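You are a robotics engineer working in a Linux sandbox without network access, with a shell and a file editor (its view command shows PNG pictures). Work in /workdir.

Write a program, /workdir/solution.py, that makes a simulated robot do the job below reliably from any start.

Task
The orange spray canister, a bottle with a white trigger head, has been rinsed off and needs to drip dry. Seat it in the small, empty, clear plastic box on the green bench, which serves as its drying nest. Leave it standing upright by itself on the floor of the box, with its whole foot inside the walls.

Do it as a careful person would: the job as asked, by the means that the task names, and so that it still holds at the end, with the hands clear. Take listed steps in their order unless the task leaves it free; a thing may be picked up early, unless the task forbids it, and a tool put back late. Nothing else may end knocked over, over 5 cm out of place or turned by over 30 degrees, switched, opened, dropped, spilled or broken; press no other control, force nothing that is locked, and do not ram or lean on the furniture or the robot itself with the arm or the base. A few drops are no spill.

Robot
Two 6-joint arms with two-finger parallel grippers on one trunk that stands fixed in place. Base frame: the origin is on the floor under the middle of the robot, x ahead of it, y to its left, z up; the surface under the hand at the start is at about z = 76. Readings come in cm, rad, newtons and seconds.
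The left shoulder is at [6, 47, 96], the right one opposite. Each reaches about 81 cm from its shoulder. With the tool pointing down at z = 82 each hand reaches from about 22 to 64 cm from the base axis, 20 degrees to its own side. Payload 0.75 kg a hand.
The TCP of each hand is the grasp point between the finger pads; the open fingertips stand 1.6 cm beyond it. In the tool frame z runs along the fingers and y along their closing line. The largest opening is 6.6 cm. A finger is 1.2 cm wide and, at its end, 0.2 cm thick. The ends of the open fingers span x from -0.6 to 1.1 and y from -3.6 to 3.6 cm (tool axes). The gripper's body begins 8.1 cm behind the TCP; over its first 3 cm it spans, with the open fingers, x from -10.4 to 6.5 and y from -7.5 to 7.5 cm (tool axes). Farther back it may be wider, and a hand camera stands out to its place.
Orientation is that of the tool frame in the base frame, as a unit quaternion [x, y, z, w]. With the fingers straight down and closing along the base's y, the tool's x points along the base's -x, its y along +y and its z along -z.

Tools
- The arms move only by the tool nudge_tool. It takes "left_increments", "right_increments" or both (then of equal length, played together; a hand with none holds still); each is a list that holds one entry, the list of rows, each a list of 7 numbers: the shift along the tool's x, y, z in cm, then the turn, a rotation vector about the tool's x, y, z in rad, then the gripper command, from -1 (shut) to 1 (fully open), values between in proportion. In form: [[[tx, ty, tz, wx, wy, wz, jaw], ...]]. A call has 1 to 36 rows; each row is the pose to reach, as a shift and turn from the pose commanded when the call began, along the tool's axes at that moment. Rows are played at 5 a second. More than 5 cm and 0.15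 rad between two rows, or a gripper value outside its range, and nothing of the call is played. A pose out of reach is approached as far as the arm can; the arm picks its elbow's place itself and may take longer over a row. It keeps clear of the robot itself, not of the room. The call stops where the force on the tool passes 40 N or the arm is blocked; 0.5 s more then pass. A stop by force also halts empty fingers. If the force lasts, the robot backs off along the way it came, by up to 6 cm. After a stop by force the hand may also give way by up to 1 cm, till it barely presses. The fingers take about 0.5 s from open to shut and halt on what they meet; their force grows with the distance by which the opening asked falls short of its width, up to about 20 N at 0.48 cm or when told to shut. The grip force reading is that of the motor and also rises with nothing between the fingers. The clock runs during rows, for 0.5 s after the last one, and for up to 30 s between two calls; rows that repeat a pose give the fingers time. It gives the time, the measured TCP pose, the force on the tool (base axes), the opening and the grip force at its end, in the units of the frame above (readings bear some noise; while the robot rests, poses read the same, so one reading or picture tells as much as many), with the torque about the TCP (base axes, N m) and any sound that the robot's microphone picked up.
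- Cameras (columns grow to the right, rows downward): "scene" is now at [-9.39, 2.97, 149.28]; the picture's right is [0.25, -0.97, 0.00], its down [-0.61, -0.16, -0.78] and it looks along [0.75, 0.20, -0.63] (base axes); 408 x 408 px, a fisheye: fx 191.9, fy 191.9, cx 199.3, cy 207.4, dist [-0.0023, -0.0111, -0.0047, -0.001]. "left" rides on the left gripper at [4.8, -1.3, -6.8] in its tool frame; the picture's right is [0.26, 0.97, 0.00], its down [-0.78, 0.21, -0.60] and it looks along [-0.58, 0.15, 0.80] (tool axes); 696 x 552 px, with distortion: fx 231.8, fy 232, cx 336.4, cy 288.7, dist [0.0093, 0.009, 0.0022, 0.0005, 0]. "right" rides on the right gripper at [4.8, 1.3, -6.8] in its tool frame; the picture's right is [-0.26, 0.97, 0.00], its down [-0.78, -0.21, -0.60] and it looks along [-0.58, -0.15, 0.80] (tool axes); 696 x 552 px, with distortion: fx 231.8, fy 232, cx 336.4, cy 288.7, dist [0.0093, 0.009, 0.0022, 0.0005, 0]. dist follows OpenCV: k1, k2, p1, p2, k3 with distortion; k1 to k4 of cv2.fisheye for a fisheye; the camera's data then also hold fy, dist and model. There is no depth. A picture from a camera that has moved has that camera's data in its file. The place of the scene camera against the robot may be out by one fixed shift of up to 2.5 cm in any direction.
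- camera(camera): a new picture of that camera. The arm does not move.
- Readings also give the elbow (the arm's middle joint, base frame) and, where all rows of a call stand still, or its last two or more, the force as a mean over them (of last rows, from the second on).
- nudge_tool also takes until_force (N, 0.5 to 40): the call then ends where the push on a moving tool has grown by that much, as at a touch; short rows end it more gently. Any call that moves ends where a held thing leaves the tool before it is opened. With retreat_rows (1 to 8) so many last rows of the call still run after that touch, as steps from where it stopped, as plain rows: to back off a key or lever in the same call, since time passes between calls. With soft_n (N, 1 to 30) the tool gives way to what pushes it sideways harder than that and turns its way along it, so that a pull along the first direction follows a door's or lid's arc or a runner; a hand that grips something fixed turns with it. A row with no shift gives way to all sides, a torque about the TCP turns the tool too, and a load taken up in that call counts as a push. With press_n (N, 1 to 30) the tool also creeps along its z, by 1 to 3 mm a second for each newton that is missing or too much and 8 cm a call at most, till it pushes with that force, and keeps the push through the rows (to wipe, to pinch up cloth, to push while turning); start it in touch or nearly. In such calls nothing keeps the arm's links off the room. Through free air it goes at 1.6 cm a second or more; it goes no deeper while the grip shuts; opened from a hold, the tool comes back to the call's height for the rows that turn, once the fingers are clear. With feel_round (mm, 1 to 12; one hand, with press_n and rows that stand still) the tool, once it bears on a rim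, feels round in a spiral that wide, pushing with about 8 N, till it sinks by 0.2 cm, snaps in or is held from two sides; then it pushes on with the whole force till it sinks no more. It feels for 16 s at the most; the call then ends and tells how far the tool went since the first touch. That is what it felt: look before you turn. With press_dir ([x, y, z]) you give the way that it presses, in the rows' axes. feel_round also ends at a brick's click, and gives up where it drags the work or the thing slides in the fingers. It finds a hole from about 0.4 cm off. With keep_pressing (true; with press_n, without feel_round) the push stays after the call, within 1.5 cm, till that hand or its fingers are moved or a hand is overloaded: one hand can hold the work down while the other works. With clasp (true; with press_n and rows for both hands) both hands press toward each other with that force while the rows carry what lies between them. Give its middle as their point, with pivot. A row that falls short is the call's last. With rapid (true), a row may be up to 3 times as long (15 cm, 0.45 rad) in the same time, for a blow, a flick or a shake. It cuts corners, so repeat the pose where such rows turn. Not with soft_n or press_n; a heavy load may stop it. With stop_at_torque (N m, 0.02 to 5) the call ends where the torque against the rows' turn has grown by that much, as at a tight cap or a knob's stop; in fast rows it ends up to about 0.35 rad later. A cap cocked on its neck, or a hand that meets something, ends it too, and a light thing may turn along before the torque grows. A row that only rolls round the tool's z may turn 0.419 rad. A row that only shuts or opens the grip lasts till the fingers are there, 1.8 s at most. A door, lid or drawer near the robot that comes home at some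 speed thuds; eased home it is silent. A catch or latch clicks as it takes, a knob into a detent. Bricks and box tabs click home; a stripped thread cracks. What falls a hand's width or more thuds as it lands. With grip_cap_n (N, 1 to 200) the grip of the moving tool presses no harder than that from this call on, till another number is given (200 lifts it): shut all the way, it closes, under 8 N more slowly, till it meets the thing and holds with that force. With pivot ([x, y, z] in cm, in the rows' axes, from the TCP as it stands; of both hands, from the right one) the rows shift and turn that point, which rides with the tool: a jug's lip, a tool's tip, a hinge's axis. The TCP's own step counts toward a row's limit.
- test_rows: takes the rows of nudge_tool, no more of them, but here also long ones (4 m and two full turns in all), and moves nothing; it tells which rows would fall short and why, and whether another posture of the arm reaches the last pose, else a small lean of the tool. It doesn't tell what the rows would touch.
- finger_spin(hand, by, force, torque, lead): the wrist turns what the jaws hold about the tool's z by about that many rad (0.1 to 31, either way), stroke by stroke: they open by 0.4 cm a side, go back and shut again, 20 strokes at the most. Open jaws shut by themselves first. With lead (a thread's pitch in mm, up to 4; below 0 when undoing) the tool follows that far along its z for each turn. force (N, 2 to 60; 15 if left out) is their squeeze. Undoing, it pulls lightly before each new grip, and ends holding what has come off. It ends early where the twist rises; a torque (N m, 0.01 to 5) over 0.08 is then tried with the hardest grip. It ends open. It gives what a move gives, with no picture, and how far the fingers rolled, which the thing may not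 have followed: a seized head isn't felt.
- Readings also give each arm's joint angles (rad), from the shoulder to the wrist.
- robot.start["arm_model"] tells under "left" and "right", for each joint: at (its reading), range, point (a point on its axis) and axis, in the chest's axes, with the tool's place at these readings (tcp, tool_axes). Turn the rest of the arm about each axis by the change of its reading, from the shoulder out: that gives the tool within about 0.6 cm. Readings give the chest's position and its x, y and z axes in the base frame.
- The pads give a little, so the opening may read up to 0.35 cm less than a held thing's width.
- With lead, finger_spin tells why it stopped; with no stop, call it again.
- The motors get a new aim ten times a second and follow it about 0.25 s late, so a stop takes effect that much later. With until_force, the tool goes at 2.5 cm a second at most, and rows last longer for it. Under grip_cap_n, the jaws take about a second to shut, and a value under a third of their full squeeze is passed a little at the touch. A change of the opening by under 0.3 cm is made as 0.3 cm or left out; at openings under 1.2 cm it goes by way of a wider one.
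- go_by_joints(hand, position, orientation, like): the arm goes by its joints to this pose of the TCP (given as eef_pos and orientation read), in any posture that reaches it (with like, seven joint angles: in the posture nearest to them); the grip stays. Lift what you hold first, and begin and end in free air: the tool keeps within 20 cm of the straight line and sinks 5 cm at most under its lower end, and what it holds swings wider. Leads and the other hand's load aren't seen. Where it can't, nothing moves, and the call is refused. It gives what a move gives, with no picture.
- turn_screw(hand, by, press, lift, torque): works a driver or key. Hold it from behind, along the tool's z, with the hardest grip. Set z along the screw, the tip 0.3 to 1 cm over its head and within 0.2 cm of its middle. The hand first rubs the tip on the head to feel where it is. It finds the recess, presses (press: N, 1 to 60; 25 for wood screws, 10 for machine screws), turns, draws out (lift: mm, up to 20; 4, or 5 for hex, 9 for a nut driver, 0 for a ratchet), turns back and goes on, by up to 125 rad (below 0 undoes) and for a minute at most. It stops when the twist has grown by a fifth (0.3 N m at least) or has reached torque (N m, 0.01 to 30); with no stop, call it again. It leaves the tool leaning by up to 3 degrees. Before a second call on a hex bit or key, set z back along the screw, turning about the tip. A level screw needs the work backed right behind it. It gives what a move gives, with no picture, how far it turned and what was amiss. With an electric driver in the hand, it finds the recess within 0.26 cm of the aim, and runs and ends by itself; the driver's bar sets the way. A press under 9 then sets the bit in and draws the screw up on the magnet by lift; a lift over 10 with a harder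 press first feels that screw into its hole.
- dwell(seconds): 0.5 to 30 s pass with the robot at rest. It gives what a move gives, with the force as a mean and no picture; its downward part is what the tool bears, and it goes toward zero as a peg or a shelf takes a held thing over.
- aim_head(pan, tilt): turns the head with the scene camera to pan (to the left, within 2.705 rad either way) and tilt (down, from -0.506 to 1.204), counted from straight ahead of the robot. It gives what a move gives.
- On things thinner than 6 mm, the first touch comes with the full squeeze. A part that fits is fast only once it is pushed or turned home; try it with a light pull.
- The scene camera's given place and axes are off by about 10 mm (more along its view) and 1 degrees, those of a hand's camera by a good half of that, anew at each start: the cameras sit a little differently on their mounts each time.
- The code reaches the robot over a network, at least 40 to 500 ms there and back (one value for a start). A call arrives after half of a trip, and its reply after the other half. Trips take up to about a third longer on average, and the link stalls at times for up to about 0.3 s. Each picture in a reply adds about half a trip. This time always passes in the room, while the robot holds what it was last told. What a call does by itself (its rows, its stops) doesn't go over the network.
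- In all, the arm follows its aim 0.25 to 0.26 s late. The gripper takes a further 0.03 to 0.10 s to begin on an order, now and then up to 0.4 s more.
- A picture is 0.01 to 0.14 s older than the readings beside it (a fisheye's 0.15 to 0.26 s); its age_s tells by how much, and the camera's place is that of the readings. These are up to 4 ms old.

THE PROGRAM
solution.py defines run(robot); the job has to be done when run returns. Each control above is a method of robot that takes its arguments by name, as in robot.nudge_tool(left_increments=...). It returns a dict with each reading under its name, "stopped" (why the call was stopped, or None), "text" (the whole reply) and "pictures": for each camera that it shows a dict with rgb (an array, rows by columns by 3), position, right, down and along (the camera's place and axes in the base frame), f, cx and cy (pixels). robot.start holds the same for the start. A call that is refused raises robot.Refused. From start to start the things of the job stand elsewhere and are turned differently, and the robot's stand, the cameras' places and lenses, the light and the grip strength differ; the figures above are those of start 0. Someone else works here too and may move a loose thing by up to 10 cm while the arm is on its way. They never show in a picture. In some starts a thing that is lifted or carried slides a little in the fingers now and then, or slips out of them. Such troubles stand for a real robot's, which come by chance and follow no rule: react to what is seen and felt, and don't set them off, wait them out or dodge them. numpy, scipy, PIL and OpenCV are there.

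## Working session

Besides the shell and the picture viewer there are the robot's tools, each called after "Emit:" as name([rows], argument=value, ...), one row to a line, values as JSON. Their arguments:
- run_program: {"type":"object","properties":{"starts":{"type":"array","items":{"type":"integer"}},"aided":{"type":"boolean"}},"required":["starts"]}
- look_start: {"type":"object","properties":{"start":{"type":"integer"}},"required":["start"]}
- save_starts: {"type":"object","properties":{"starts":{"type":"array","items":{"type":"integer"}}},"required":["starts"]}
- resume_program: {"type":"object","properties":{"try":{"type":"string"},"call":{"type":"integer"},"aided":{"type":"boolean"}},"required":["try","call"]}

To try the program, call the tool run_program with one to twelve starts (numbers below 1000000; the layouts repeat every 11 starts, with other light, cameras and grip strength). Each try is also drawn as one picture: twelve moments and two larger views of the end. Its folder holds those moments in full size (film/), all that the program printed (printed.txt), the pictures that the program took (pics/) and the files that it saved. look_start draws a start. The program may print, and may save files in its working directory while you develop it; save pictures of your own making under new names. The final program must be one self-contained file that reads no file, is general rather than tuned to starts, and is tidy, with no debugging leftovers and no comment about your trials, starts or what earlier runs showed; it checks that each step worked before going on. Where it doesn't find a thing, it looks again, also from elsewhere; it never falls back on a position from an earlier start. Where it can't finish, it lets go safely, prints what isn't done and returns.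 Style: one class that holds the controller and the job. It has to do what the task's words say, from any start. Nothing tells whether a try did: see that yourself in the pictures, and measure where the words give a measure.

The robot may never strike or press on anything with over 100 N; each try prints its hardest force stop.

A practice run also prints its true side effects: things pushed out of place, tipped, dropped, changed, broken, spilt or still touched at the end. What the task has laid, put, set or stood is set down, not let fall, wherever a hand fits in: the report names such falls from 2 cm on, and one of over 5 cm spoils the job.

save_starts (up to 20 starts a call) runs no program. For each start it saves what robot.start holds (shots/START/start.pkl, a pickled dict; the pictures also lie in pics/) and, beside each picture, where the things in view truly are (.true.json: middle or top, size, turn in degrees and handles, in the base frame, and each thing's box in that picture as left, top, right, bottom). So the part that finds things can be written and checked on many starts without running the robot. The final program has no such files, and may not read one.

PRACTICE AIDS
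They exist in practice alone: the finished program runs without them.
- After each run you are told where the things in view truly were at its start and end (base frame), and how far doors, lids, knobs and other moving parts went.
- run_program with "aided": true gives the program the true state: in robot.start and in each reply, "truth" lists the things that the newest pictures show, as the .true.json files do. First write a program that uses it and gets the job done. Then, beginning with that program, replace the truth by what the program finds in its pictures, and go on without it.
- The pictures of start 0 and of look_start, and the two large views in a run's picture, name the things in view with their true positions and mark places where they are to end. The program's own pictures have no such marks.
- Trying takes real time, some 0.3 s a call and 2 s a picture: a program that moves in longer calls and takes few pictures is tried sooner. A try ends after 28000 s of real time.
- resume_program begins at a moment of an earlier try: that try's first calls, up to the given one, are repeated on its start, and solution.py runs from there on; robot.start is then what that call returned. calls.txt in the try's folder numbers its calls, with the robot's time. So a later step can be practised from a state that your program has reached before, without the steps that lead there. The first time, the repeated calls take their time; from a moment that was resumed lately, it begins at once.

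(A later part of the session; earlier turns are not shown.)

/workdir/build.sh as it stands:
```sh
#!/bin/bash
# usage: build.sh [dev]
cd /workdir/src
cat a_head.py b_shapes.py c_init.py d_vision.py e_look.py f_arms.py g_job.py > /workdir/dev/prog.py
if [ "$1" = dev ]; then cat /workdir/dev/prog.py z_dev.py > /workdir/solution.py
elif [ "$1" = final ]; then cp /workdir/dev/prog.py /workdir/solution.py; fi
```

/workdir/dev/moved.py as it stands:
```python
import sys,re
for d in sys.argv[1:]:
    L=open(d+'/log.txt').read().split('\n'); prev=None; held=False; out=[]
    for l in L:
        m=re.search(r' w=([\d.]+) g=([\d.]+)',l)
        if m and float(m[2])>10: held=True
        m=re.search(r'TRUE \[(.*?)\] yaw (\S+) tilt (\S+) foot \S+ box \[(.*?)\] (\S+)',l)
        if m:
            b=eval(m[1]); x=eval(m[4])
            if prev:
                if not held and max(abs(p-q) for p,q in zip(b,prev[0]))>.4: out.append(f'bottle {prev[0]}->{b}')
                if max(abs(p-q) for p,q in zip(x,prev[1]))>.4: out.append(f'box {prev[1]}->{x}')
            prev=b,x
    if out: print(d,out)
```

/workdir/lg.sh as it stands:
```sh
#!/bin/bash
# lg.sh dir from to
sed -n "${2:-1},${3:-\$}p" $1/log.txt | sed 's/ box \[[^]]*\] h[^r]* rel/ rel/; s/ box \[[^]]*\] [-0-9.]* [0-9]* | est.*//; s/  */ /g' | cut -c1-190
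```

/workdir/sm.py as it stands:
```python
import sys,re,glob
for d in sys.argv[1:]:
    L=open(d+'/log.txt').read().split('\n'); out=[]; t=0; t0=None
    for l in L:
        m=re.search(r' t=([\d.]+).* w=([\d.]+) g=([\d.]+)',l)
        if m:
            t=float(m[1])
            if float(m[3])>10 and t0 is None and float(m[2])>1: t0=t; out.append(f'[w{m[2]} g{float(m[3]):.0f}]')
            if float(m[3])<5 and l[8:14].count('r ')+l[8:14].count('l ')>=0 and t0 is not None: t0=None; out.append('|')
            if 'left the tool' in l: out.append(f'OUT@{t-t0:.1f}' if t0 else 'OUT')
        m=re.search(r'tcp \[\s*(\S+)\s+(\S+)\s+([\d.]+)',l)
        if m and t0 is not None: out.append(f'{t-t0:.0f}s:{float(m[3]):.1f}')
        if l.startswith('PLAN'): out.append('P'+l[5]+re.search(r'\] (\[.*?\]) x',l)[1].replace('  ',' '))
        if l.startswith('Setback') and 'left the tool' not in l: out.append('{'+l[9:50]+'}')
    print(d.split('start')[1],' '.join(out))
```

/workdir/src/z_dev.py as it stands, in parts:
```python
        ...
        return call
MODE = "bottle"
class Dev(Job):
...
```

Emit:
run_program(starts=[66,68,70,72,73,75], aided=true)

```text
start 66: the program ran to its end; ended at 93 s after 73 calls; force stops 0; side effects: none; picture: runs/014_start66/film.png
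truly, at the start (base frame, cm): glue remover spray middle [32.4, 23.9, 87.2], turned 116.0 degrees; sample box top [33.0, -5.0, 76.4], turned -90.0 degrees; clear lidded box middle [33.0, -5.0, 79.0], turned -90.0 degrees; plastic cover middle [49.8, 8.0, 77.6], turned -90.0 degrees; hand roller middle [51.0, -13.7, 77.2], turned -90.0 degrees; plastic cover middle [51.3, 8.1, 77.6], turned -90.0 degrees; plastic cover middle [52.8, 8.1, 77.6], turned -90.0 degrees; plastic cover middle [54.3, 8.1, 77.6], turned -90.0 degrees; plastic cover middle [55.8, 7.8, 77.6], turned -90.0 degrees; roller wheel middle [51.0, -20.0, 77.5], turned to 0.4 degrees (shut 0.0, open 360.0); plastic cover middle [49.9, 24.4, 77.6], turned -94.0 degrees; plastic cover middle [57.2, 7.9, 77.6], turned -90.0 degrees; plastic cover middle [51.3, 24.2, 77.6], turned -94.0 degrees; grooved jig number 6 middle [56.5, 8.0, 76.8], turned -90.0 degrees; plastic cover middle [52.8, 24.1, 77.6], turned -94.0 degrees; plus-one key middle [61.0, -8.3, 78.6], slid to -0.0 (shut 0.0, open 0.2)
truly, at the end (base frame, cm): glue remover spray middle [33.1, -6.0, 87.6], turned 94.0 degrees; sample box top [33.0, -5.0, 76.4], turned -90.0 degrees; glue remover spray trigger middle [33.3, -9.0, 94.4], turned to -0.0 degrees (shut 0.0, open 20.0); clear lidded box middle [33.0, -5.0, 79.0], turned -90.0 degrees; roller wheel middle [51.0, -20.0, 77.5], turned to 0.4 degrees (shut 0.0, open 360.0); plastic cover middle [49.8, 8.0, 77.6], turned -90.0 degrees; hand roller middle [51.0, -13.7, 77.2], turned -90.0 degrees; plastic cover middle [51.3, 8.1, 77.6], turned -90.0 degrees; plastic cover middle [52.8, 8.1, 77.6], turned -90.0 degrees; plastic cover middle [54.3, 8.1, 77.6], turned -90.0 degrees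; plastic cover middle [55.8, 7.8, 77.6], turned -90.0 degrees; press ram middle [62.0, -38.0, 87.5], slid to 0.0 (shut 0.0, open 2.8); plastic cover middle [57.2, 7.9, 77.6], turned -90.0 degrees; grooved jig number 6 middle [56.5, 8.0, 76.8], turned -90.0 degrees; plastic cover middle [58.7, 7.9, 77.6], turned -90.0 degrees; plastic cover middle [60.2, 8.1, 77.6], turned -90.0 degrees
truly, parts that move: roller wheel turns from 0 (shut) to 360 (open) degrees: 0.4 at the start, 0.4 to 0.4 on the way, 0.4 at the end; plus-one key slides from 0 (shut) to 2 (open) mm: -0 at the start, -0 to -0 on the way, -0 at the end; clear key slides from 0 (shut) to 2 (open) mm: -0 at the start, -0 to -0 on the way, -0 at the end; press ram slides from 0 (shut) to 28 (open) mm: 0 at the start, 0 to 0 on the way, 0 at the end; press lever turns from 0 (shut) to 80 (open) degrees: -0 at the start, -0 to -0 on the way, -0 at the end; glue remover spray trigger turns from 0 (shut) to 20 (open) degrees: -0 at the start, -0 to -0 on the way, -0 at the end
Setback FAKE bottle [32.23 24.21 75.89] h-65 l0.1 -> [31.45 15.   75.89] h-47 l0.1
Setback: the bottle isn't where it was
The bottle stands upright in the box.

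start 68: the program ran to its end; ended at 132 s after 76 calls; force stops 0; side effects: none; picture: runs/014_start68/film.png
truly, at the start (base frame, cm): glue remover spray middle [26.0, 20.9, 87.2], turned -142.0 degrees; sample box top [33.0, 0.0, 76.4], turned -90.0 degrees; glue remover spray trigger middle [28.4, 22.8, 94.0], turned to -0.0 degrees (shut 0.0, open 20.0); clear lidded box middle [33.0, 0.0, 79.0], turned -90.0 degrees; plastic cover middle [49.9, 29.4, 77.6], turned -94.0 degrees; plastic cover middle [51.3, 29.2, 77.6], turned -94.0 degrees; plastic cover middle [52.8, 29.1, 77.6], turned -94.0 degrees; hand roller middle [51.0, -8.8, 77.2], turned -90.0 degrees; plastic cover middle [54.3, 29.3, 77.6], turned -94.0 degrees; roller wheel middle [51.0, -15.0, 77.5], turned to 0.4 degrees (shut 0.0, open 360.0); plastic cover middle [55.8, 29.1, 77.6], turned -94.0 degrees; plastic cover middle [57.2, 28.8, 77.6], turned -94.0 degrees; grooved jig number 7 middle [56.5, 29.0, 76.8], turned -94.0 degrees; chipped cover middle [58.8, 29.4, 77.6], turned -94.0 degrees; clear key middle [61.0, -7.2, 78.6], slid to -0.0 (shut 0.0, open 0.2); plus-one key middle [61.0, -3.3, 78.6], slid to -0.0 (shut 0.0, open 0.2)
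truly, at the end (base frame, cm): glue remover spray middle [32.9, 0.9, 87.6], turned -91.0 degrees; sample box top [33.0, 0.0, 76.4], turned -90.0 degrees; glue remover spray trigger middle [33.0, 4.0, 94.4], turned to -0.0 degrees (shut 0.0, open 20.0); roller wheel middle [51.0, -15.0, 77.5], turned to 0.4 degrees (shut 0.0, open 360.0); clear lidded box middle [33.0, 0.0, 79.0], turned -90.0 degrees; hand roller middle [51.0, -8.8, 77.2], turned -90.0 degrees; plastic cover middle [49.8, 13.0, 77.6], turned -90.0 degrees; plastic cover middle [51.3, 13.1, 77.6], turned -90.0 degrees; press ram middle [62.0, -33.0, 87.5], slid to 0.0 (shut 0.0, open 2.8); plastic cover middle [52.8, 13.0, 77.6], turned -90.0 degrees; clear key middle [61.0, -7.2, 78.6], slid to -0.0 (shut 0.0, open 0.2); plastic cover middle [54.3, 13.0, 77.6], turned -90.0 degrees; plastic cover middle [55.8, 12.8, 77.6], turned -90.0 degrees; plus-one key middle [61.0, -3.3, 78.6], slid to -0.0 (shut 0.0, open 0.2); plastic cover middle [57.2, 12.9, 77.6], turned -90.0 degrees; grooved jig number 6 middle [56.5, 13.0, 76.8], turned -90.0 degrees
truly, parts that move: glue remover spray trigger turns from 0 (shut) to 20 (open) degrees: -0 at the start, -0 to -0 on the way, -0 at the end; roller wheel turns from 0 (shut) to 360 (open) degrees: 0.4 at the start, 0.4 to 0.4 on the way, 0.4 at the end; clear key slides from 0 (shut) to 2 (open) mm: -0 at the start, -0 to -0 on the way, -0 at the end; plus-one key slides from 0 (shut) to 2 (open) mm: -0 at the start, -0 to -0 on the way, -0 at the end; press ram slides from 0 (shut) to 28 (open) mm: 0 at the start, 0 to 0 on the way, 0 at the end; press lever turns from 0 (shut) to 80 (open) degrees: -0 at the start, -0 to -0 on the way, -0 at the end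; second tape reel turns from 0 (shut) to 360 (open) degrees: 0 at the start, 0 to 0 on the way, 0 at the end
Setback FAKE bottle [25.61 21.41 75.87] h-142 l0.4 -> [33.59 18.77 75.87] h-135 l0.4
Setback: the bottle isn't where it was
The bottle stands upright in the box.

start 70: the program ran to its end; ended at 85 s after 75 calls; force stops 0; side effects: none; picture: runs/014_start70/film.png
truly, at the start (base frame, cm): glue remover spray middle [39.2, 25.2, 87.2], turned 140.0 degrees; sample box top [33.0, 0.0, 76.4], turned -90.0 degrees; glue remover spray trigger middle [41.5, 23.2, 94.0], turned to -0.0 degrees (shut 0.0, open 20.0); clear lidded box middle [33.0, 0.0, 79.0], turned -90.0 degrees; plastic cover middle [49.9, 29.4, 77.6], turned -94.0 degrees; plastic cover middle [51.3, 29.2, 77.6], turned -94.0 degrees; plastic cover middle [52.8, 29.1, 77.6], turned -94.0 degrees; plastic cover middle [54.3, 29.3, 77.6], turned -94.0 degrees; plastic cover middle [55.8, 29.1, 77.6], turned -94.0 degrees; grooved jig number 5 middle [56.5, 45.0, 76.8], turned -87.0 degrees; plastic cover middle [57.2, 28.8, 77.6], turned -94.0 degrees; grooved jig number 7 middle [56.5, 29.0, 76.8], turned -94.0 degrees; chipped cover middle [58.8, 29.5, 77.6], turned -94.0 degrees; plastic cover middle [49.8, 13.0, 77.6], turned -90.0 degrees; plastic cover middle [51.3, 13.1, 77.6], turned -90.0 degrees; hand roller middle [51.0, -8.7, 77.2], turned -90.0 degrees
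truly, at the end (base frame, cm): glue remover spray middle [33.7, -0.9, 87.6], turned 89.0 degrees; sample box top [33.0, 0.0, 76.4], turned -90.0 degrees; glue remover spray trigger middle [33.6, -3.9, 94.4], turned to -0.0 degrees (shut 0.0, open 20.0); roller wheel middle [51.0, -15.0, 77.5], turned to 0.4 degrees (shut 0.0, open 360.0); clear lidded box middle [33.0, 0.0, 79.0], turned -90.0 degrees; hand roller middle [51.0, -8.7, 77.2], turned -90.0 degrees; plastic cover middle [49.8, 13.0, 77.6], turned -90.0 degrees; plastic cover middle [51.3, 13.1, 77.6], turned -90.0 degrees; plastic cover middle [52.8, 13.1, 77.6], turned -90.0 degrees; plastic cover middle [54.3, 13.1, 77.6], turned -90.0 degrees; plastic cover middle [55.8, 12.8, 77.6], turned -90.0 degrees; press ram middle [62.0, -33.0, 87.5], slid to 0.0 (shut 0.0, open 2.8); plastic cover middle [57.2, 12.9, 77.6], turned -90.0 degrees; grooved jig number 6 middle [56.5, 13.0, 76.8], turned -90.0 degrees; clear key middle [61.0, -7.2, 78.6], slid to -0.0 (shut 0.0, open 0.2); plastic cover middle [58.7, 12.9, 77.6], turned -90.0 degrees
truly, parts that move: glue remover spray trigger turns from 0 (shut) to 20 (open) degrees: -0 at the start, -0 to -0 on the way, -0 at the end; roller wheel turns from 0 (shut) to 360 (open) degrees: 0.4 at the start, 0.4 to 0.4 on the way, 0.4 at the end; press ram slides from 0 (shut) to 28 (open) mm: 0 at the start, 0 to 0 on the way, 0 at the end; clear key slides from 0 (shut) to 2 (open) mm: -0 at the start, -0 to -0 on the way, -0 at the end; plus-one key slides from 0 (shut) to 2 (open) mm: -0 at the start, -0 to -0 on the way, -0 at the end; press lever turns from 0 (shut) to 80 (open) degrees: -0 at the start, -0 to -0 on the way, -0 at the end; second tape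 reel turns from 0 (shut) to 360 (open) degrees: 0 at the start, 0 to 0 on the way, 0 at the end
Setback FAKE bottle [39.89 26.99 75.8 ] h-41 l2.4 -> [41.75 36.46 75.8 ] h-23 l2.4
Setback: the bottle isn't where it was
The bottle stands upright in the box.

start 72: the program ran to its end; ended at 93 s after 74 calls; force stops 0; side effects: none; picture: runs/014_start72/film.png
truly, at the start (base frame, cm): glue remover spray middle [32.2, 23.1, 87.2], turned -90.0 degrees; sample box top [33.0, -5.0, 76.4], turned -90.0 degrees; clear lidded box middle [33.0, -5.0, 79.0], turned -90.0 degrees; plastic cover middle [49.9, 24.4, 77.6], turned -94.0 degrees; grooved jig number 5 middle [56.5, 40.0, 76.8], turned -87.0 degrees; plastic cover middle [51.3, 24.2, 77.6], turned -94.0 degrees; hand roller middle [51.0, -13.8, 77.2], turned -90.0 degrees; plastic cover middle [52.8, 24.1, 77.6], turned -94.0 degrees; plastic cover middle [49.8, 8.0, 77.6], turned -90.0 degrees; plastic cover middle [54.3, 24.3, 77.6], turned -94.0 degrees; second running amber tape middle [69.3, 50.0, 96.3], its own corners [[47.5, 51.5, 76.0], [47.5, 48.5, 76.0], [73.0, 48.5, 104.8], [73.0, 51.5, 104.8]], 54% lying open; plastic cover middle [51.3, 8.1, 77.6], turned -90.0 degrees; plastic cover middle [55.8, 24.1, 77.6], turned -94.0 degrees; roller wheel middle [51.0, -20.0, 77.5], turned to 0.4 degrees (shut 0.0, open 360.0); plastic cover middle [52.8, 8.0, 77.6], turned -90.0 degrees; plastic cover middle [57.2, 23.8, 77.6], turned -94.0 degrees
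truly, at the end (base frame, cm): glue remover spray middle [33.1, -4.3, 87.6], turned -91.0 degrees; sample box top [33.0, -5.0, 76.4], turned -90.0 degrees; glue remover spray trigger middle [33.1, -1.3, 94.4], turned to -0.0 degrees (shut 0.0, open 20.0); clear lidded box middle [33.0, -5.0, 79.0], turned -90.0 degrees; roller wheel middle [51.0, -20.0, 77.5], turned to 0.4 degrees (shut 0.0, open 360.0); hand roller middle [51.0, -13.8, 77.2], turned -90.0 degrees; plastic cover middle [49.8, 8.0, 77.6], turned -90.0 degrees; plastic cover middle [51.3, 8.1, 77.6], turned -90.0 degrees; plastic cover middle [52.8, 8.0, 77.6], turned -90.0 degrees; press ram middle [62.0, -38.0, 87.5], slid to 0.0 (shut 0.0, open 2.8); plastic cover middle [54.3, 8.0, 77.6], turned -90.0 degrees; plastic cover middle [55.8, 7.8, 77.6], turned -90.0 degrees; clear key middle [61.0, -12.2, 78.6], slid to -0.0 (shut 0.0, open 0.2); grooved jig number 6 middle [56.5, 8.0, 76.8], turned -90.0 degrees; plastic cover middle [57.2, 7.9, 77.6], turned -90.0 degrees; press lever middle [60.9, -42.0, 107.8], turned to -0.0 degrees (shut 0.0, open 80.0)
truly, parts that move: roller wheel turns from 0 (shut) to 360 (open) degrees: 0.4 at the start, 0.4 to 0.4 on the way, 0.4 at the end; clear key slides from 0 (shut) to 2 (open) mm: -0 at the start, -0 to -0 on the way, -0 at the end; plus-one key slides from 0 (shut) to 2 (open) mm: -0 at the start, -0 to -0 on the way, -0 at the end; press ram slides from 0 (shut) to 28 (open) mm: 0 at the start, 0 to 0 on the way, 0 at the end; press lever turns from 0 (shut) to 80 (open) degrees: -0 at the start, -0 to -0 on the way, -0 at the end; second tape reel turns from 0 (shut) to 360 (open) degrees: 0 at the start, 0 to 0 on the way, 0 at the end;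 glue remover spray trigger turns from 0 (shut) to 20 (open) degrees: -0 at the start, -0 to -0 on the way, -0 at the end
Setback FAKE bottle [33.75 22.36 75.76] h94 l0.8 -> [26.89 15.6  75.76] h100 l0.8
Setback: the bottle isn't where it was
The bottle stands upright in the box.

start 73: the program ran to its end; ended at 131 s after 72 calls; force stops 0; side effects: none; picture: runs/014_start73/film.png
truly, at the start (base frame, cm): glue remover spray middle [28.4, 16.1, 87.2], turned -23.0 degrees; sample box top [33.0, -5.0, 76.4], turned -90.0 degrees; clear lidded box middle [33.0, -5.0, 79.0], turned -90.0 degrees; hand roller middle [51.0, -13.7, 77.2], turned -90.0 degrees; plastic cover middle [49.9, 24.4, 77.6], turned -94.0 degrees; roller wheel middle [51.0, -20.0, 77.5], turned to 0.4 degrees (shut 0.0, open 360.0); plastic cover middle [51.3, 24.2, 77.6], turned -94.0 degrees; plastic cover middle [52.8, 24.1, 77.6], turned -94.0 degrees; plastic cover middle [54.3, 24.3, 77.6], turned -94.0 degrees; plastic cover middle [55.8, 24.1, 77.6], turned -94.0 degrees; plastic cover middle [57.2, 23.8, 77.6], turned -94.0 degrees; grooved jig number 7 middle [56.5, 24.0, 76.8], turned -94.0 degrees; plastic cover middle [49.8, 8.0, 77.6], turned -90.0 degrees; chipped cover middle [58.8, 24.5, 77.6], turned -94.0 degrees; plastic cover middle [51.3, 8.1, 77.6], turned -90.0 degrees; grooved jig number 5 middle [56.5, 40.0, 76.8], turned -87.0 degrees
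truly, at the end (base frame, cm): glue remover spray middle [33.1, -4.0, 87.6], turned -91.0 degrees; sample box top [33.0, -5.0, 76.4], turned -90.0 degrees; glue remover spray trigger middle [33.2, -0.9, 94.4], turned to -0.0 degrees (shut 0.0, open 20.0); roller wheel middle [51.0, -20.0, 77.5], turned to 0.4 degrees (shut 0.0, open 360.0); clear lidded box middle [33.0, -5.0, 79.0], turned -90.0 degrees; hand roller middle [51.0, -13.7, 77.2], turned -90.0 degrees; plastic cover middle [49.8, 8.0, 77.6], turned -90.0 degrees; plastic cover middle [51.3, 8.1, 77.6], turned -90.0 degrees; press ram middle [62.0, -38.0, 87.5], slid to 0.0 (shut 0.0, open 2.8); plastic cover middle [52.8, 8.1, 77.6], turned -90.0 degrees; plastic cover middle [54.3, 8.1, 77.6], turned -90.0 degrees; clear key middle [61.0, -12.2, 78.6], slid to -0.0 (shut 0.0, open 0.2); plastic cover middle [55.8, 7.8, 77.6], turned -90.0 degrees; plastic cover middle [57.2, 7.9, 77.6], turned -90.0 degrees; grooved jig number 6 middle [56.5, 8.0, 76.8], turned -90.0 degrees; plus-one key middle [61.0, -8.3, 78.6], slid to -0.0 (shut 0.0, open 0.2)
truly, parts that move: roller wheel turns from 0 (shut) to 360 (open) degrees: 0.4 at the start, 0.4 to 0.4 on the way, 0.4 at the end; clear key slides from 0 (shut) to 2 (open) mm: -0 at the start, -0 to -0 on the way, -0 at the end; plus-one key slides from 0 (shut) to 2 (open) mm: -0 at the start, -0 to -0 on the way, -0 at the end; press ram slides from 0 (shut) to 28 (open) mm: 0 at the start, 0 to 0 on the way, 0 at the end; press lever turns from 0 (shut) to 80 (open) degrees: -0 at the start, -0 to -0 on the way, -0 at the end; glue remover spray trigger turns from 0 (shut) to 20 (open) degrees: -0 at the start, -0 to -0 on the way, -0 at the end
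Setback FAKE bottle [30.22 15.74 75.92] h160 l1.8 -> [38.04 10.28 75.92] h157 l1.8
Setback: the bottle isn't where it was
The bottle stands upright in the box.

start 75: the program ran to its end; ended at 140 s after 81 calls; force stops 0; side effects: none; picture: runs/014_start75/film.png
truly, at the start (base frame, cm): glue remover spray middle [34.0, 18.7, 87.2], turned 6.0 degrees; sample box top [33.0, -5.0, 76.4], turned -90.0 degrees; glue remover spray trigger middle [30.9, 18.4, 94.0], turned to -0.0 degrees (shut 0.0, open 20.0); plastic cover middle [49.9, 24.4, 77.6], turned -94.0 degrees; plastic cover middle [51.3, 24.2, 77.6], turned -94.0 degrees; plastic cover middle [52.8, 24.1, 77.6], turned -94.0 degrees; grooved jig number 5 middle [56.5, 40.0, 76.8], turned -87.0 degrees; plastic cover middle [54.3, 24.3, 77.6], turned -94.0 degrees; plastic cover middle [55.8, 24.1, 77.6], turned -94.0 degrees; plastic cover middle [57.2, 23.8, 77.6], turned -94.0 degrees; chipped cover middle [58.8, 24.4, 77.6], turned -94.0 degrees; grooved jig number 7 middle [56.5, 24.0, 76.8], turned -94.0 degrees; second running amber tape middle [69.3, 50.0, 96.3], its own corners [[47.5, 51.5, 76.0], [47.5, 48.5, 76.0], [73.0, 48.5, 104.8], [73.0, 51.5, 104.8]], 54% lying open; clear lidded box middle [33.0, -5.0, 79.0], turned -90.0 degrees; plastic cover middle [49.8, 8.0, 77.6], turned -90.0 degrees; plastic cover middle [51.3, 8.1, 77.6], turned -90.0 degrees
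truly, at the end (base frame, cm): glue remover spray middle [33.2, -4.2, 87.6], turned -93.0 degrees; sample box top [33.0, -5.0, 76.4], turned -90.0 degrees; glue remover spray trigger middle [33.4, -1.1, 94.4], turned to -0.0 degrees (shut 0.0, open 20.0); roller wheel middle [51.0, -20.0, 77.5], turned to 0.4 degrees (shut 0.0, open 360.0); clear lidded box middle [33.0, -5.0, 79.0], turned -90.0 degrees; hand roller middle [51.0, -13.8, 77.2], turned -90.0 degrees; press ram middle [62.0, -38.0, 87.5], slid to 0.0 (shut 0.0, open 2.8); plastic cover middle [49.8, 8.0, 77.6], turned -90.0 degrees; plastic cover middle [51.3, 8.1, 77.6], turned -90.0 degrees; plastic cover middle [52.8, 8.0, 77.6], turned -90.0 degrees; clear key middle [61.0, -12.2, 78.6], slid to -0.0 (shut 0.0, open 0.2); plastic cover middle [54.3, 8.0, 77.6], turned -90.0 degrees; plus-one key middle [61.0, -8.3, 78.6], slid to -0.0 (shut 0.0, open 0.2); plastic cover middle [55.8, 7.8, 77.6], turned -90.0 degrees; press lever middle [60.9, -42.0, 107.8], turned to -0.0 degrees (shut 0.0, open 80.0); plastic cover middle [57.2, 7.9, 77.6], turned -90.0 degrees
truly, parts that move: glue remover spray trigger turns from 0 (shut) to 20 (open) degrees: -0 at the start, -0 to -0 on the way, -0 at the end; roller wheel turns from 0 (shut) to 360 (open) degrees: 0.4 at the start, 0.4 to 0.4 on the way, 0.4 at the end; plus-one key slides from 0 (shut) to 2 (open) mm: -0 at the start, -0 to -0 on the way, -0 at the end; clear key slides from 0 (shut) to 2 (open) mm: -0 at the start, -0 to -0 on the way, -0 at the end; press ram slides from 0 (shut) to 28 (open) mm: 0 at the start, 0 to 0 on the way, 0 at the end; press lever turns from 0 (shut) to 80 (open) degrees: -0 at the start, -0 to -0 on the way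, -0 at the end
Setback FAKE bottle [36.24 18.31 75.83] h-175 l0.6 -> [31.49 25.93 75.83] h-166 l0.6
Setback: the bottle isn't where it was
The bottle stands upright in the box.
```

```bash
cd /workdir; python3 dev/moved.py runs/014_*; python3 sm.py runs/014_* | cut -c1-220; for s in 68 73 75; do ./lg.sh runs/014_start$s | grep -v "#.* [lr] " | head -16; done; ./lg.sh runs/014_start70 | tail -32; sed -i 's/^MODE = "bottle"/MODE = "carry"/' src/z_dev.py; ./build.sh dev
```

```text
66 {AKE bottle [32.23 24.21 75.89] h-65 l0.1 } Pl[ 0.89 0.42 -0.17] {the bottle isn't where it was} Pl[ 0.85 -0.4 -0.34] [w2.87 g31] 3s:14.6 9s:14.6 16s:14.7 19s:14.7 23s:14.6 |
68 {AKE bottle [25.61 21.41 75.87] h-142 l0.4} Pl[ 0.63 0.75 -0.17] {the bottle isn't where it was} Pl[-0.94 0.  -0.34] [w2.74 g22] 3s:14.9 8s:15.0 16s:15.0 21s:15.0 26s:15.1 30s:15.0 |
70 {AKE bottle [39.89 26.99 75.8 ] h-41 l2.4 } Pl[ 0.89 -0.42 -0.17] {the bottle isn't where it was} Pl[ 0.85 -0.4 -0.34] [w2.88 g33] 2s:14.6 8s:14.6 14s:14.8 17s:14.8 20s:14.9 23s:15.0 |
72 {AKE bottle [33.75 22.36 75.76] h94 l0.8 -} Pl[-0.94 0.  -0.34] {the bottle isn't where it was} Pl[-0.98 0.  -0.17] [w2.7 g21] 2s:14.9 8s:14.9 14s:14.9 18s:14.9 22s:14.9 |
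73 {AKE bottle [30.22 15.74 75.92] h160 l1.8 } Pl[-0.98 0.  -0.17] {the bottle isn't where it was} Pl[-0.94 0.  -0.34] [w2.79 g33] 3s:14.7 9s:14.7 17s:14.9 22s:14.7 28s:14.8 33s:14.9 |
75 {AKE bottle [36.24 18.31 75.83] h-175 l0.6} Pl[-0.94 0.  -0.34] {the bottle isn't where it was} Pl[-0.98 0.  -0.17] [w2.64 g33] 3s:14.6 11s:17.9 16s:18.2 26s:18.5 32s:18.7 39s:18.7 45s:18.6 |
L0 #6 29.6s bot/l:0.62(27) bot/s:0.75(89) box/r:0.78(117) box/s:0.74(81)
 bottle [25.61 21.41 75.87] h-142 l0.4 rel [20.56 7.71 -0.23] h129 l0.6 
 TRUE [26.0, 20.9, 87.2] yaw -142.0 tilt 0 foot 76.0
Setback FAKE bottle [25.61 21.41 75.87] h-142 l0.4 -> [33.59 18.77 75.87] h-135 l0.4
PLAN left cost 0.89 grasp [-0.13 -0.15 14.73] [ 0.63 0.75 -0.17] x [-0.11 -0.13 -0.98] goal [32.99 0.74 76.4 ] h-91 l0.0 0.3s
L1 #16 8.4s bot/l:0.63(132) bot/r:0.68(123) bot/s:0.78(91) box/l:0.74(55) box/r:0.83(106) box/s:0.76(82)
 bottle [25.89 20.59 75.96] h39 l0.3 rel [20.48 7.69 -0.07] h-50 l0.4 
 TRUE [26.0, 20.9, 87.2] yaw -142.0 tilt 0 foot 76.0
Setback: the bottle isn't where it was
L2 #19 2.0s bot/l:0.64(135) bot/r:0.68(123) bot/s:0.78(91) box/l:0.75(56) box/r:0.81(104) box/s:0.75(81)
 bottle [25.88 20.6 75.96] h39 l0.3 rel [20.5 7.7 -0.06] h-50 l0.4 
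 TRUE [26.0, 20.9, 87.2] yaw -142.0 tilt 0 foot 76.0
PLAN left cost 1.24 grasp [ 0.19 -0. 14.77] [-0.94 0. -0.34] x [ 0.34 -0. -0.94] goal [33.34 0.01 76.4 ] h89 l0.0 0.2s
L3 #28 1.9s bot/l:0.71(129) bot/r:0.65(117) bot/s:0.78(95) box/l:0.85(106) box/r:0.87(110) box/s:0.77(83)
 bottle [25.67 20.5 75.98] h38 l0.1 rel [20.53 7.64 -0.15] h-52 l0.3 
 TRUE [26.0, 20.9, 87.2] yaw -142.0 tilt 0 foot 76.0
L0 #6 10.1s bot/r:0.74(30) bot/s:0.69(84) box/r:0.83(124) box/s:0.55(60)
 bottle [30.22 15.74 75.92] h160 l1.8 rel [20.73 3.81 -0.1 ] h72 l1.9 
 TRUE [28.4, 16.1, 87.2] yaw -23.0 tilt 0 foot 76.0
Setback FAKE bottle [30.22 15.74 75.92] h160 l1.8 -> [38.04 10.28 75.92] h157 l1.8
PLAN left cost 0.30 grasp [ 0.2 -0. 14.73] [-0.98 0. -0.17] x [ 0.17 -0. -0.98] goal [33.22 -5.13 76.4 ] h88 l0.0 0.2s
L1 #16 37.6s bot/r:0.65(114) bot/s:0.51(52) box/r:0.80(94) box/s:0.71(77)
 bottle [30.62 15.62 76.02] h158 l0.4 rel [20.74 3.72 -0.02] h69 l0.1 
 TRUE [28.4, 16.1, 87.2] yaw -23.0 tilt 0 foot 76.0
Setback: the bottle isn't where it was
L2 #19 3.3s bot/l:0.64(127) bot/r:0.62(112) bot/s:0.53(53) box/r:0.80(94) box/s:0.68(74)
 bottle [29.2 15.35 76.09] h158 l0.0 rel [20.59 3.66 0.06] h68 l0.3 
 TRUE [28.4, 16.1, 87.2] yaw -23.0 tilt 0 foot 76.0
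PLAN left cost 1.58 grasp [ 0.19 -0. 14.77] [-0.94 0. -0.34] x [ 0.34 -0. -0.94] goal [32.95 -5.22 76.4 ] h90 l0.0 0.2s
L3 #25 2.2s bot/l:0.76(151) bot/r:0.62(114) bot/s:0.65(84) box/l:0.78(40) box/r:0.79(93) box/s:0.70(76)
 bottle [29.33 15.59 76.05] h157 l0.5 rel [20.69 3.74 -0.03] h68 l0.4 
 TRUE [28.4, 16.1, 87.2] yaw -23.0 tilt 0 foot 76.0
L0 #6 9.5s bot/r:0.80(184) bot/s:0.69(83) box/r:0.66(95) box/s:0.69(74)
 bottle [36.24 18.31 75.83] h-175 l0.6 rel [23.84 -1.89 -0.24] h96 l0.8 
 TRUE [34.0, 18.7, 87.2] yaw 6.0 tilt 0 foot 76.0
Setback FAKE bottle [36.24 18.31 75.83] h-175 l0.6 -> [31.49 25.93 75.83] h-166 l0.6
PLAN left cost 0.16 grasp [ 0.19 -0. 14.77] [-0.94 0. -0.34] x [ 0.34 -0. -0.94] goal [33.9 13.51 76. ] h180 l0.0 8.6s
L1 #16 3.2s bot/l:0.71(107) bot/r:0.65(185) bot/s:0.70(84) box/r:0.72(81) box/s:0.66(71)
 bottle [35.12 18.47 75.99] h-173 l0.9 rel [23.65 -1.84 -0.03] h97 l1.0 
 TRUE [34.0, 18.7, 87.2] yaw 6.0 tilt 0 foot 76.0
Setback: the bottle isn't where it was
L2 #19 2.1s bot/l:0.70(106) bot/r:0.68(185) bot/s:0.69(83) box/r:0.72(81) box/s:0.67(72)
 bottle [35.16 18.54 75.99] h-172 l0.9 rel [23.66 -1.86 -0.04] h97 l1.1 
 TRUE [34.0, 18.7, 87.2] yaw 6.0 tilt 0 foot 76.0
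PLAN left cost 0.98 grasp [ 0.2 -0. 14.73] [-0.98 0. -0.17] x [ 0.17 -0. -0.98] goal [33.36 -5.12 76.4 ] h90 l0.0 0.2s
L3 #29 2.8s bot/l:0.81(135) bot/r:0.60(124) bot/s:0.54(49) box/r:0.82(106) box/s:0.67(72)
 bottle [34.65 18.44 75.98] h-171 l1.5 rel [23.61 -1.79 0. ] h98 l1.4 
 TRUE [34.0, 18.7, 87.2] yaw 6.0 tilt 0 foot 76.0
 bottle [39.17 25.48 78.86] h-39 l0.6 rel [25.82 -5.75 2.92] h-129 l0.9 tcp [ 0.05 0.09 14.57] z [ 0.85 -0.4 -0.34]
 TRUE [39.4, 25.0, 90.3] yaw 140.0 tilt 1 foot 79.0
 #47 l 15 t=61.8 [37.41 15.67 99.08] F[ 1. 2. -17.] w=2.73 g=33.1 
L8 #50 0.9s bot/l:0.77(196) bot/r:0.84(166) bot/s:0.46(67) box/r:0.81(110) box/s:0.72(79)
 bottle [36.89 16.78 83.97] h-57 l3.6 rel [16.91 -3.77 7.97] h-148 l3.7 tcp [ 0.01 0.06 14.62] z [ 0.87 -0.41 -0.28]
 TRUE [37.8, 15.7, 95.2] yaw 123.0 tilt 4 foot 83.7
 #51 l 12 t=66.2 [ 33.51 -0.42 100.34] F[-14. 11. -4.] w=2.73 g=32.8 
 #52 l 1 t=67.0 [33.19 -0.5 99.65] F[-3. 2. -1.] w=2.73 g=32.2 
 #53 l 1 t=67.8 [32.95 -0.45 99.38] F[2. 1. 0.] w=2.73 g=33.2 
L9 #56 0.9s bot/l:0.80(208) bot/r:0.75(156) bot/s:0.52(89) box/r:0.82(90) box/s:0.70(61)
 bottle [32.89 -0.64 84.3 ] h-91 l0.8 rel [-0.78 -0.01 8.25] h178 l0.6 tcp [ 0.04 0.06 14.77] z [ 0.87 -0.4 -0.27]
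 TRUE [33.1, -1.6, 95.6] yaw 91.0 tilt 1 foot 84.3
 #57 l 6 t=70.9 [32.55 -0.01 94.71] F[3. 1. 1.] w=2.73 g=33.1 
L10 #60 0.7s bot/l:0.79(198) bot/r:0.70(198) bot/s:0.55(83) box/r:0.83(92) box/s:0.67(53)
 bottle [32.54 0.33 79.53] h-88 l1.3 rel [0.21 0.47 3.49] h-179 l1.4 tcp [ 0.13 0.06 14.84] z [ 0.87 -0.4 -0.27]
 TRUE [32.7, -0.9, 90.8] yaw 92.0 tilt 1 foot 79.5
 #61 l 1 t=72.8 [32.59 0.03 94.38] F[-14. 10. -2.] w=2.73 g=33.2 
 #62 l 1 t=73.7 [32.79 0.08 94.64] F[-14. 10. -2.] w=2.73 g=33.1 
L11 #65 0.8s bot/l:0.79(202) bot/r:0.71(197) bot/s:0.56(89) box/r:0.84(94) box/s:0.66(52)
 bottle [33.02 0.21 79.46] h-90 l0.3 rel [0.08 0.03 3.42] h-180 l0.6 tcp [ 0.13 0.02 14.86] z [ 0.88 -0.4 -0.27]
 TRUE [33.0, -0.9, 90.7] yaw 91.0 tilt 1 foot 79.5
 #66 l 7 t=76.8 [32.99 -0.06 91.82] F[-4. 3. 4.] w=2.58 g=28.0 
L12 #69 1.3s bot/l:0.79(185) bot/r:0.60(139) bot/s:0.58(88) box/r:0.83(90) box/s:0.69(56)
 bottle [33.49 0.03 76.34] h-92 l1.4 rel [-0.08 -0.57 0.28] h177 l1.4 tcp [ 0.27 -0.01 14.99] z [ 0.89 -0.38 -0.26]
 TRUE [33.3, -0.8, 87.7] yaw 88.0 tilt 2 foot 76.4
 #70 l 1 t=79.4 [33.01 -0.06 91.82] F[ 4. -2. 6.] w=2.58 g=28.3 
 #71 l 7 t=81.6 [32.94 0. 91.48] F[0. 0. 4.] w=6.58 g=0.1 
 #72 l 12 t=84.6 [36.65 7.74 98.73] F[-0. -1. -9.] w=6.58 g=0.0 
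L13 #75 2.4s bot/l:0.69(134) bot/r:0.57(126) bot/s:0.60(94) box/r:0.86(90) box/s:0.73(59)
 bottle [33.63 0.07 76.3 ] h-92 l0.7 rel [-0.04 -0.58 0.21] h178 l0.6 
 TRUE [33.7, -0.9, 87.6] yaw 89.0 tilt 0 foot 76.4
The bottle stands upright in the box.
```

Emit:
run_program(starts=[77,79,82,84], aided=true)

```text
start 77: the program ran to its end; ended at 107 s after 74 calls; force stops 0; side effects: none; picture: runs/015_start77/film.png
truly, at the start (base frame, cm): glue remover spray middle [32.4, 23.9, 87.2], turned 116.0 degrees; sample box top [33.0, -5.0, 76.4], turned -90.0 degrees; clear lidded box middle [33.0, -5.0, 79.0], turned -90.0 degrees; plastic cover middle [49.8, 8.0, 77.6], turned -90.0 degrees; plastic cover middle [51.3, 8.1, 77.6], turned -90.0 degrees; plastic cover middle [52.8, 8.0, 77.6], turned -90.0 degrees; hand roller middle [51.0, -13.8, 77.2], turned -90.0 degrees; plastic cover middle [54.3, 8.0, 77.6], turned -90.0 degrees; plastic cover middle [55.8, 7.8, 77.6], turned -90.0 degrees; grooved jig number 6 middle [56.5, 8.0, 76.8], turned -90.0 degrees; plastic cover middle [57.2, 7.9, 77.6], turned -90.0 degrees; roller wheel middle [51.0, -20.0, 77.5], turned to 0.4 degrees (shut 0.0, open 360.0); plastic cover middle [49.9, 24.4, 77.6], turned -94.0 degrees; plastic cover middle [58.7, 7.9, 77.6], turned -90.0 degrees; plastic cover middle [51.3, 24.2, 77.6], turned -94.0 degrees; plastic cover middle [60.2, 8.1, 77.6], turned -90.0 degrees
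truly, at the end (base frame, cm): glue remover spray middle [33.1, -7.1, 87.6], turned 93.0 degrees; sample box top [33.0, -6.3, 76.4], turned -92.0 degrees; glue remover spray trigger middle [33.2, -10.1, 94.4], turned to -0.0 degrees (shut 0.0, open 20.0); clear lidded box middle [33.0, -6.3, 79.0], turned -92.0 degrees; roller wheel middle [51.0, -20.0, 77.5], turned to 0.4 degrees (shut 0.0, open 360.0); hand roller middle [51.0, -13.8, 77.2], turned -90.0 degrees; plastic cover middle [49.8, 8.0, 77.6], turned -90.0 degrees; plastic cover middle [51.3, 8.1, 77.6], turned -90.0 degrees; press ram middle [62.0, -38.0, 87.5], slid to 0.0 (shut 0.0, open 2.8); plastic cover middle [52.8, 8.0, 77.6], turned -90.0 degrees; plastic cover middle [54.3, 8.0, 77.6], turned -90.0 degrees; clear key middle [61.0, -12.2, 78.6], slid to -0.0 (shut 0.0, open 0.2); plastic cover middle [55.8, 7.8, 77.6], turned -90.0 degrees; plus-one key middle [61.0, -8.3, 78.6], slid to -0.0 (shut 0.0, open 0.2); grooved jig number 6 middle [56.5, 8.0, 76.8], turned -90.0 degrees; plastic cover middle [57.2, 7.9, 77.6], turned -90.0 degrees
truly, parts that move: roller wheel turns from 0 (shut) to 360 (open) degrees: 0.4 at the start, 0.4 to 0.4 on the way, 0.4 at the end; clear key slides from 0 (shut) to 2 (open) mm: -0 at the start, -0 to -0 on the way, -0 at the end; plus-one key slides from 0 (shut) to 2 (open) mm: -0 at the start, -0 to -0 on the way, -0 at the end; press ram slides from 0 (shut) to 28 (open) mm: 0 at the start, 0 to 0 on the way, 0 at the end; press lever turns from 0 (shut) to 80 (open) degrees: -0 at the start, -0 to -0 on the way, -0 at the end; glue remover spray trigger turns from 0 (shut) to 20 (open) degrees: -0 at the start, -0 to -0 on the way, -0 at the end
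Setback: the bottle isn't where it was
Setback FAKE box [32.77 -5.55 76.03] h91 l0.4 -> [ 33.65 -13.23  76.03] h101 l0.4
The bottle stands upright in the box.

start 79: the program ran to its end; ended at 68 s after 57 calls; force stops 0; side effects: none; picture: runs/015_start79/film.png
truly, at the start (base frame, cm): glue remover spray middle [26.0, 20.9, 87.2], turned -141.0 degrees; sample box top [33.0, 0.0, 76.4], turned -90.0 degrees; glue remover spray trigger middle [28.4, 22.8, 94.0], turned to -0.0 degrees (shut 0.0, open 20.0); clear lidded box middle [33.0, 0.0, 79.0], turned -90.0 degrees; plastic cover middle [49.9, 29.4, 77.6], turned -94.0 degrees; plastic cover middle [51.3, 29.2, 77.6], turned -94.0 degrees; hand roller middle [51.0, -8.7, 77.2], turned -90.0 degrees; plastic cover middle [52.8, 29.1, 77.6], turned -94.0 degrees; plastic cover middle [54.3, 29.3, 77.6], turned -94.0 degrees; roller wheel middle [51.0, -15.0, 77.5], turned to 0.4 degrees (shut 0.0, open 360.0); plastic cover middle [55.8, 29.1, 77.6], turned -94.0 degrees; plastic cover middle [57.2, 28.8, 77.6], turned -94.0 degrees; grooved jig number 7 middle [56.5, 29.0, 76.8], turned -94.0 degrees; chipped cover middle [58.8, 29.5, 77.6], turned -94.0 degrees; grooved jig number 5 middle [56.5, 45.0, 76.8], turned -87.0 degrees; plus-one key middle [61.0, -3.3, 78.6], slid to -0.0 (shut 0.0, open 0.2)
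truly, at the end (base frame, cm): glue remover spray middle [32.9, 0.7, 87.6], turned -91.0 degrees; sample box top [33.0, 0.0, 76.4], turned -90.0 degrees; glue remover spray trigger middle [32.9, 3.7, 94.4], turned to -0.0 degrees (shut 0.0, open 20.0); roller wheel middle [51.0, -15.0, 77.5], turned to 0.4 degrees (shut 0.0, open 360.0); clear lidded box middle [33.0, 0.0, 79.0], turned -90.0 degrees; hand roller middle [51.0, -8.7, 77.2], turned -90.0 degrees; plastic cover middle [49.8, 13.0, 77.6], turned -90.0 degrees; plastic cover middle [51.3, 13.1, 77.6], turned -90.0 degrees; press ram middle [62.0, -33.0, 87.5], slid to 0.0 (shut 0.0, open 2.8); plastic cover middle [52.8, 13.1, 77.6], turned -90.0 degrees; clear key middle [61.0, -7.2, 78.6], slid to -0.0 (shut 0.0, open 0.2); plastic cover middle [54.3, 13.1, 77.6], turned -90.0 degrees; plastic cover middle [55.8, 12.8, 77.6], turned -90.0 degrees; plus-one key middle [61.0, -3.3, 78.6], slid to -0.0 (shut 0.0, open 0.2); plastic cover middle [57.2, 12.9, 77.6], turned -90.0 degrees; grooved jig number 6 middle [56.5, 13.0, 76.8], turned -90.0 degrees
truly, parts that move: glue remover spray trigger turns from 0 (shut) to 20 (open) degrees: -0 at the start, -0 to -0 on the way, -0 at the end; roller wheel turns from 0 (shut) to 360 (open) degrees: 0.4 at the start, 0.4 to 0.4 on the way, 0.4 at the end; plus-one key slides from 0 (shut) to 2 (open) mm: -0 at the start, -0 to -0 on the way, -0 at the end; clear key slides from 0 (shut) to 2 (open) mm: -0 at the start, -0 to -0 on the way, -0 at the end; press ram slides from 0 (shut) to 28 (open) mm: 0 at the start, 0 to 0 on the way, 0 at the end; press lever turns from 0 (shut) to 80 (open) degrees: -0 at the start, -0 to -0 on the way, -0 at the end
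Setback FAKE box [33.38 -0.24 76.01] h90 l0.3 -> [41.64  0.69 76.01] h92 l0.3
The bottle stands upright in the box.

start 82: the program ran to its end; ended at 86 s after 62 calls; force stops 0; side effects: none; picture: runs/015_start82/film.png
truly, at the start (base frame, cm): glue remover spray middle [26.8, 17.1, 87.2], turned 95.0 degrees; sample box top [33.0, 0.0, 76.4], turned -90.0 degrees; clear lidded box middle [33.0, 0.0, 79.0], turned -90.0 degrees; hand roller middle [51.0, -8.7, 77.2], turned -90.0 degrees; roller wheel middle [51.0, -15.0, 77.5], turned to 0.4 degrees (shut 0.0, open 360.0); plastic cover middle [49.8, 13.0, 77.6], turned -90.0 degrees; plastic cover middle [51.3, 13.1, 77.6], turned -90.0 degrees; plastic cover middle [52.8, 13.1, 77.6], turned -90.0 degrees; plastic cover middle [54.3, 13.1, 77.6], turned -90.0 degrees; plus-one key middle [61.0, -3.3, 78.6], slid to -0.0 (shut 0.0, open 0.2); plastic cover middle [55.8, 12.8, 77.6], turned -90.0 degrees; plastic cover middle [49.9, 29.4, 77.6], turned -94.0 degrees; clear key middle [61.0, -7.2, 78.6], slid to -0.0 (shut 0.0, open 0.2); plastic cover middle [51.3, 29.2, 77.6], turned -94.0 degrees; plastic cover middle [57.2, 12.9, 77.6], turned -90.0 degrees; grooved jig number 6 middle [56.5, 13.0, 76.8], turned -90.0 degrees
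truly, at the end (base frame, cm): glue remover spray middle [34.6, -3.5, 87.6], turned 79.0 degrees; sample box top [34.9, -2.8, 76.4], turned -101.0 degrees; glue remover spray trigger middle [33.9, -6.5, 94.4], turned to -0.0 degrees (shut 0.0, open 20.0); clear lidded box middle [34.9, -2.8, 79.0], turned -101.0 degrees; roller wheel middle [51.0, -15.0, 77.5], turned to 0.4 degrees (shut 0.0, open 360.0); plastic cover middle [49.8, 13.0, 77.6], turned -90.0 degrees; plastic cover middle [51.3, 13.1, 77.6], turned -90.0 degrees; hand roller middle [51.0, -8.7, 77.2], turned -90.0 degrees; plastic cover middle [52.8, 13.1, 77.6], turned -90.0 degrees; plastic cover middle [54.3, 13.1, 77.6], turned -90.0 degrees; plastic cover middle [55.8, 12.8, 77.6], turned -90.0 degrees; plastic cover middle [57.2, 12.9, 77.6], turned -90.0 degrees; grooved jig number 6 middle [56.5, 13.0, 76.8], turned -90.0 degrees; press ram middle [62.0, -33.0, 87.5], slid to 0.0 (shut 0.0, open 2.8); plastic cover middle [58.7, 12.9, 77.6], turned -90.0 degrees; plastic cover middle [60.2, 13.1, 77.6], turned -90.0 degrees
truly, parts that move: roller wheel turns from 0 (shut) to 360 (open) degrees: 0.4 at the start, 0.4 to 0.4 on the way, 0.4 at the end; plus-one key slides from 0 (shut) to 2 (open) mm: -0 at the start, -0 to -0 on the way, -0 at the end; clear key slides from 0 (shut) to 2 (open) mm: -0 at the start, -0 to -0 on the way, -0 at the end; press ram slides from 0 (shut) to 28 (open) mm: 0 at the start, 0 to 0 on the way, 0 at the end; press lever turns from 0 (shut) to 80 (open) degrees: -0 at the start, -0 to -0 on the way, -0 at the end; glue remover spray trigger turns from 0 (shut) to 20 (open) degrees: -0 at the start, -0 to -0 on the way, -0 at the end
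Setback FAKE box [33.14  0.6  76.02] h90 l0.3 -> [36.11 -8.76 76.02] h101 l0.3
The bottle stands upright in the box.

start 84: the program ran to its end; ended at 85 s after 65 calls; force stops 0; side effects: none; picture: runs/015_start84/film.png
truly, at the start (base frame, cm): glue remover spray middle [28.4, 16.1, 87.2], turned -23.0 degrees; sample box top [33.0, -5.0, 76.4], turned -90.0 degrees; clear lidded box middle [33.0, -5.0, 79.0], turned -90.0 degrees; plastic cover middle [49.9, 24.4, 77.6], turned -94.0 degrees; plastic cover middle [51.3, 24.2, 77.6], turned -94.0 degrees; plastic cover middle [52.8, 24.1, 77.6], turned -94.0 degrees; plastic cover middle [54.3, 24.3, 77.6], turned -94.0 degrees; plastic cover middle [49.8, 8.0, 77.6], turned -90.0 degrees; plastic cover middle [51.3, 8.1, 77.6], turned -90.0 degrees; plastic cover middle [55.8, 24.1, 77.6], turned -94.0 degrees; plastic cover middle [52.8, 8.0, 77.6], turned -90.0 degrees; plastic cover middle [57.2, 23.8, 77.6], turned -94.0 degrees; hand roller middle [51.0, -13.8, 77.2], turned -90.0 degrees; grooved jig number 7 middle [56.5, 24.0, 76.8], turned -94.0 degrees; plastic cover middle [54.3, 8.0, 77.6], turned -90.0 degrees; chipped cover middle [58.8, 24.4, 77.6], turned -94.0 degrees
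truly, at the end (base frame, cm): glue remover spray middle [33.3, -4.0, 87.6], turned -91.0 degrees; sample box top [33.0, -5.0, 76.4], turned -90.0 degrees; glue remover spray trigger middle [33.3, -1.0, 94.4], turned to -0.0 degrees (shut 0.0, open 20.0); roller wheel middle [51.0, -20.0, 77.5], turned to 0.4 degrees (shut 0.0, open 360.0); clear lidded box middle [33.0, -5.0, 79.0], turned -90.0 degrees; hand roller middle [51.0, -13.8, 77.2], turned -90.0 degrees; plastic cover middle [49.8, 8.0, 77.6], turned -90.0 degrees; plastic cover middle [51.3, 8.1, 77.6], turned -90.0 degrees; press ram middle [62.0, -38.0, 87.5], slid to 0.0 (shut 0.0, open 2.8); plastic cover middle [52.8, 8.0, 77.6], turned -90.0 degrees; plastic cover middle [54.3, 8.0, 77.6], turned -90.0 degrees; clear key middle [61.0, -12.2, 78.6], slid to -0.0 (shut 0.0, open 0.2); plastic cover middle [55.8, 7.8, 77.6], turned -90.0 degrees; plus-one key middle [61.0, -8.3, 78.6], slid to -0.0 (shut 0.0, open 0.2); plastic cover middle [57.2, 7.9, 77.6], turned -90.0 degrees; grooved jig number 6 middle [56.5, 8.0, 76.8], turned -90.0 degrees
truly, parts that move: roller wheel turns from 0 (shut) to 360 (open) degrees: 0.4 at the start, 0.4 to 0.4 on the way, 0.4 at the end; press ram slides from 0 (shut) to 28 (open) mm: 0 at the start, 0 to 0 on the way, 0 at the end; clear key slides from 0 (shut) to 2 (open) mm: -0 at the start, -0 to -0 on the way, -0 at the end; plus-one key slides from 0 (shut) to 2 (open) mm: -0 at the start, -0 to -0 on the way, -0 at the end; press lever turns from 0 (shut) to 80 (open) degrees: -0 at the start, -0 to -0 on the way, -0 at the end; glue remover spray trigger turns from 0 (shut) to 20 (open) degrees: -0 at the start, -0 to -0 on the way, -0 at the end
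Setback FAKE box [32.76 -5.33 76.06] h91 l0.3 -> [40.94 -5.66 76.06] h98 l0.3
The bottle stands upright in the box.
```

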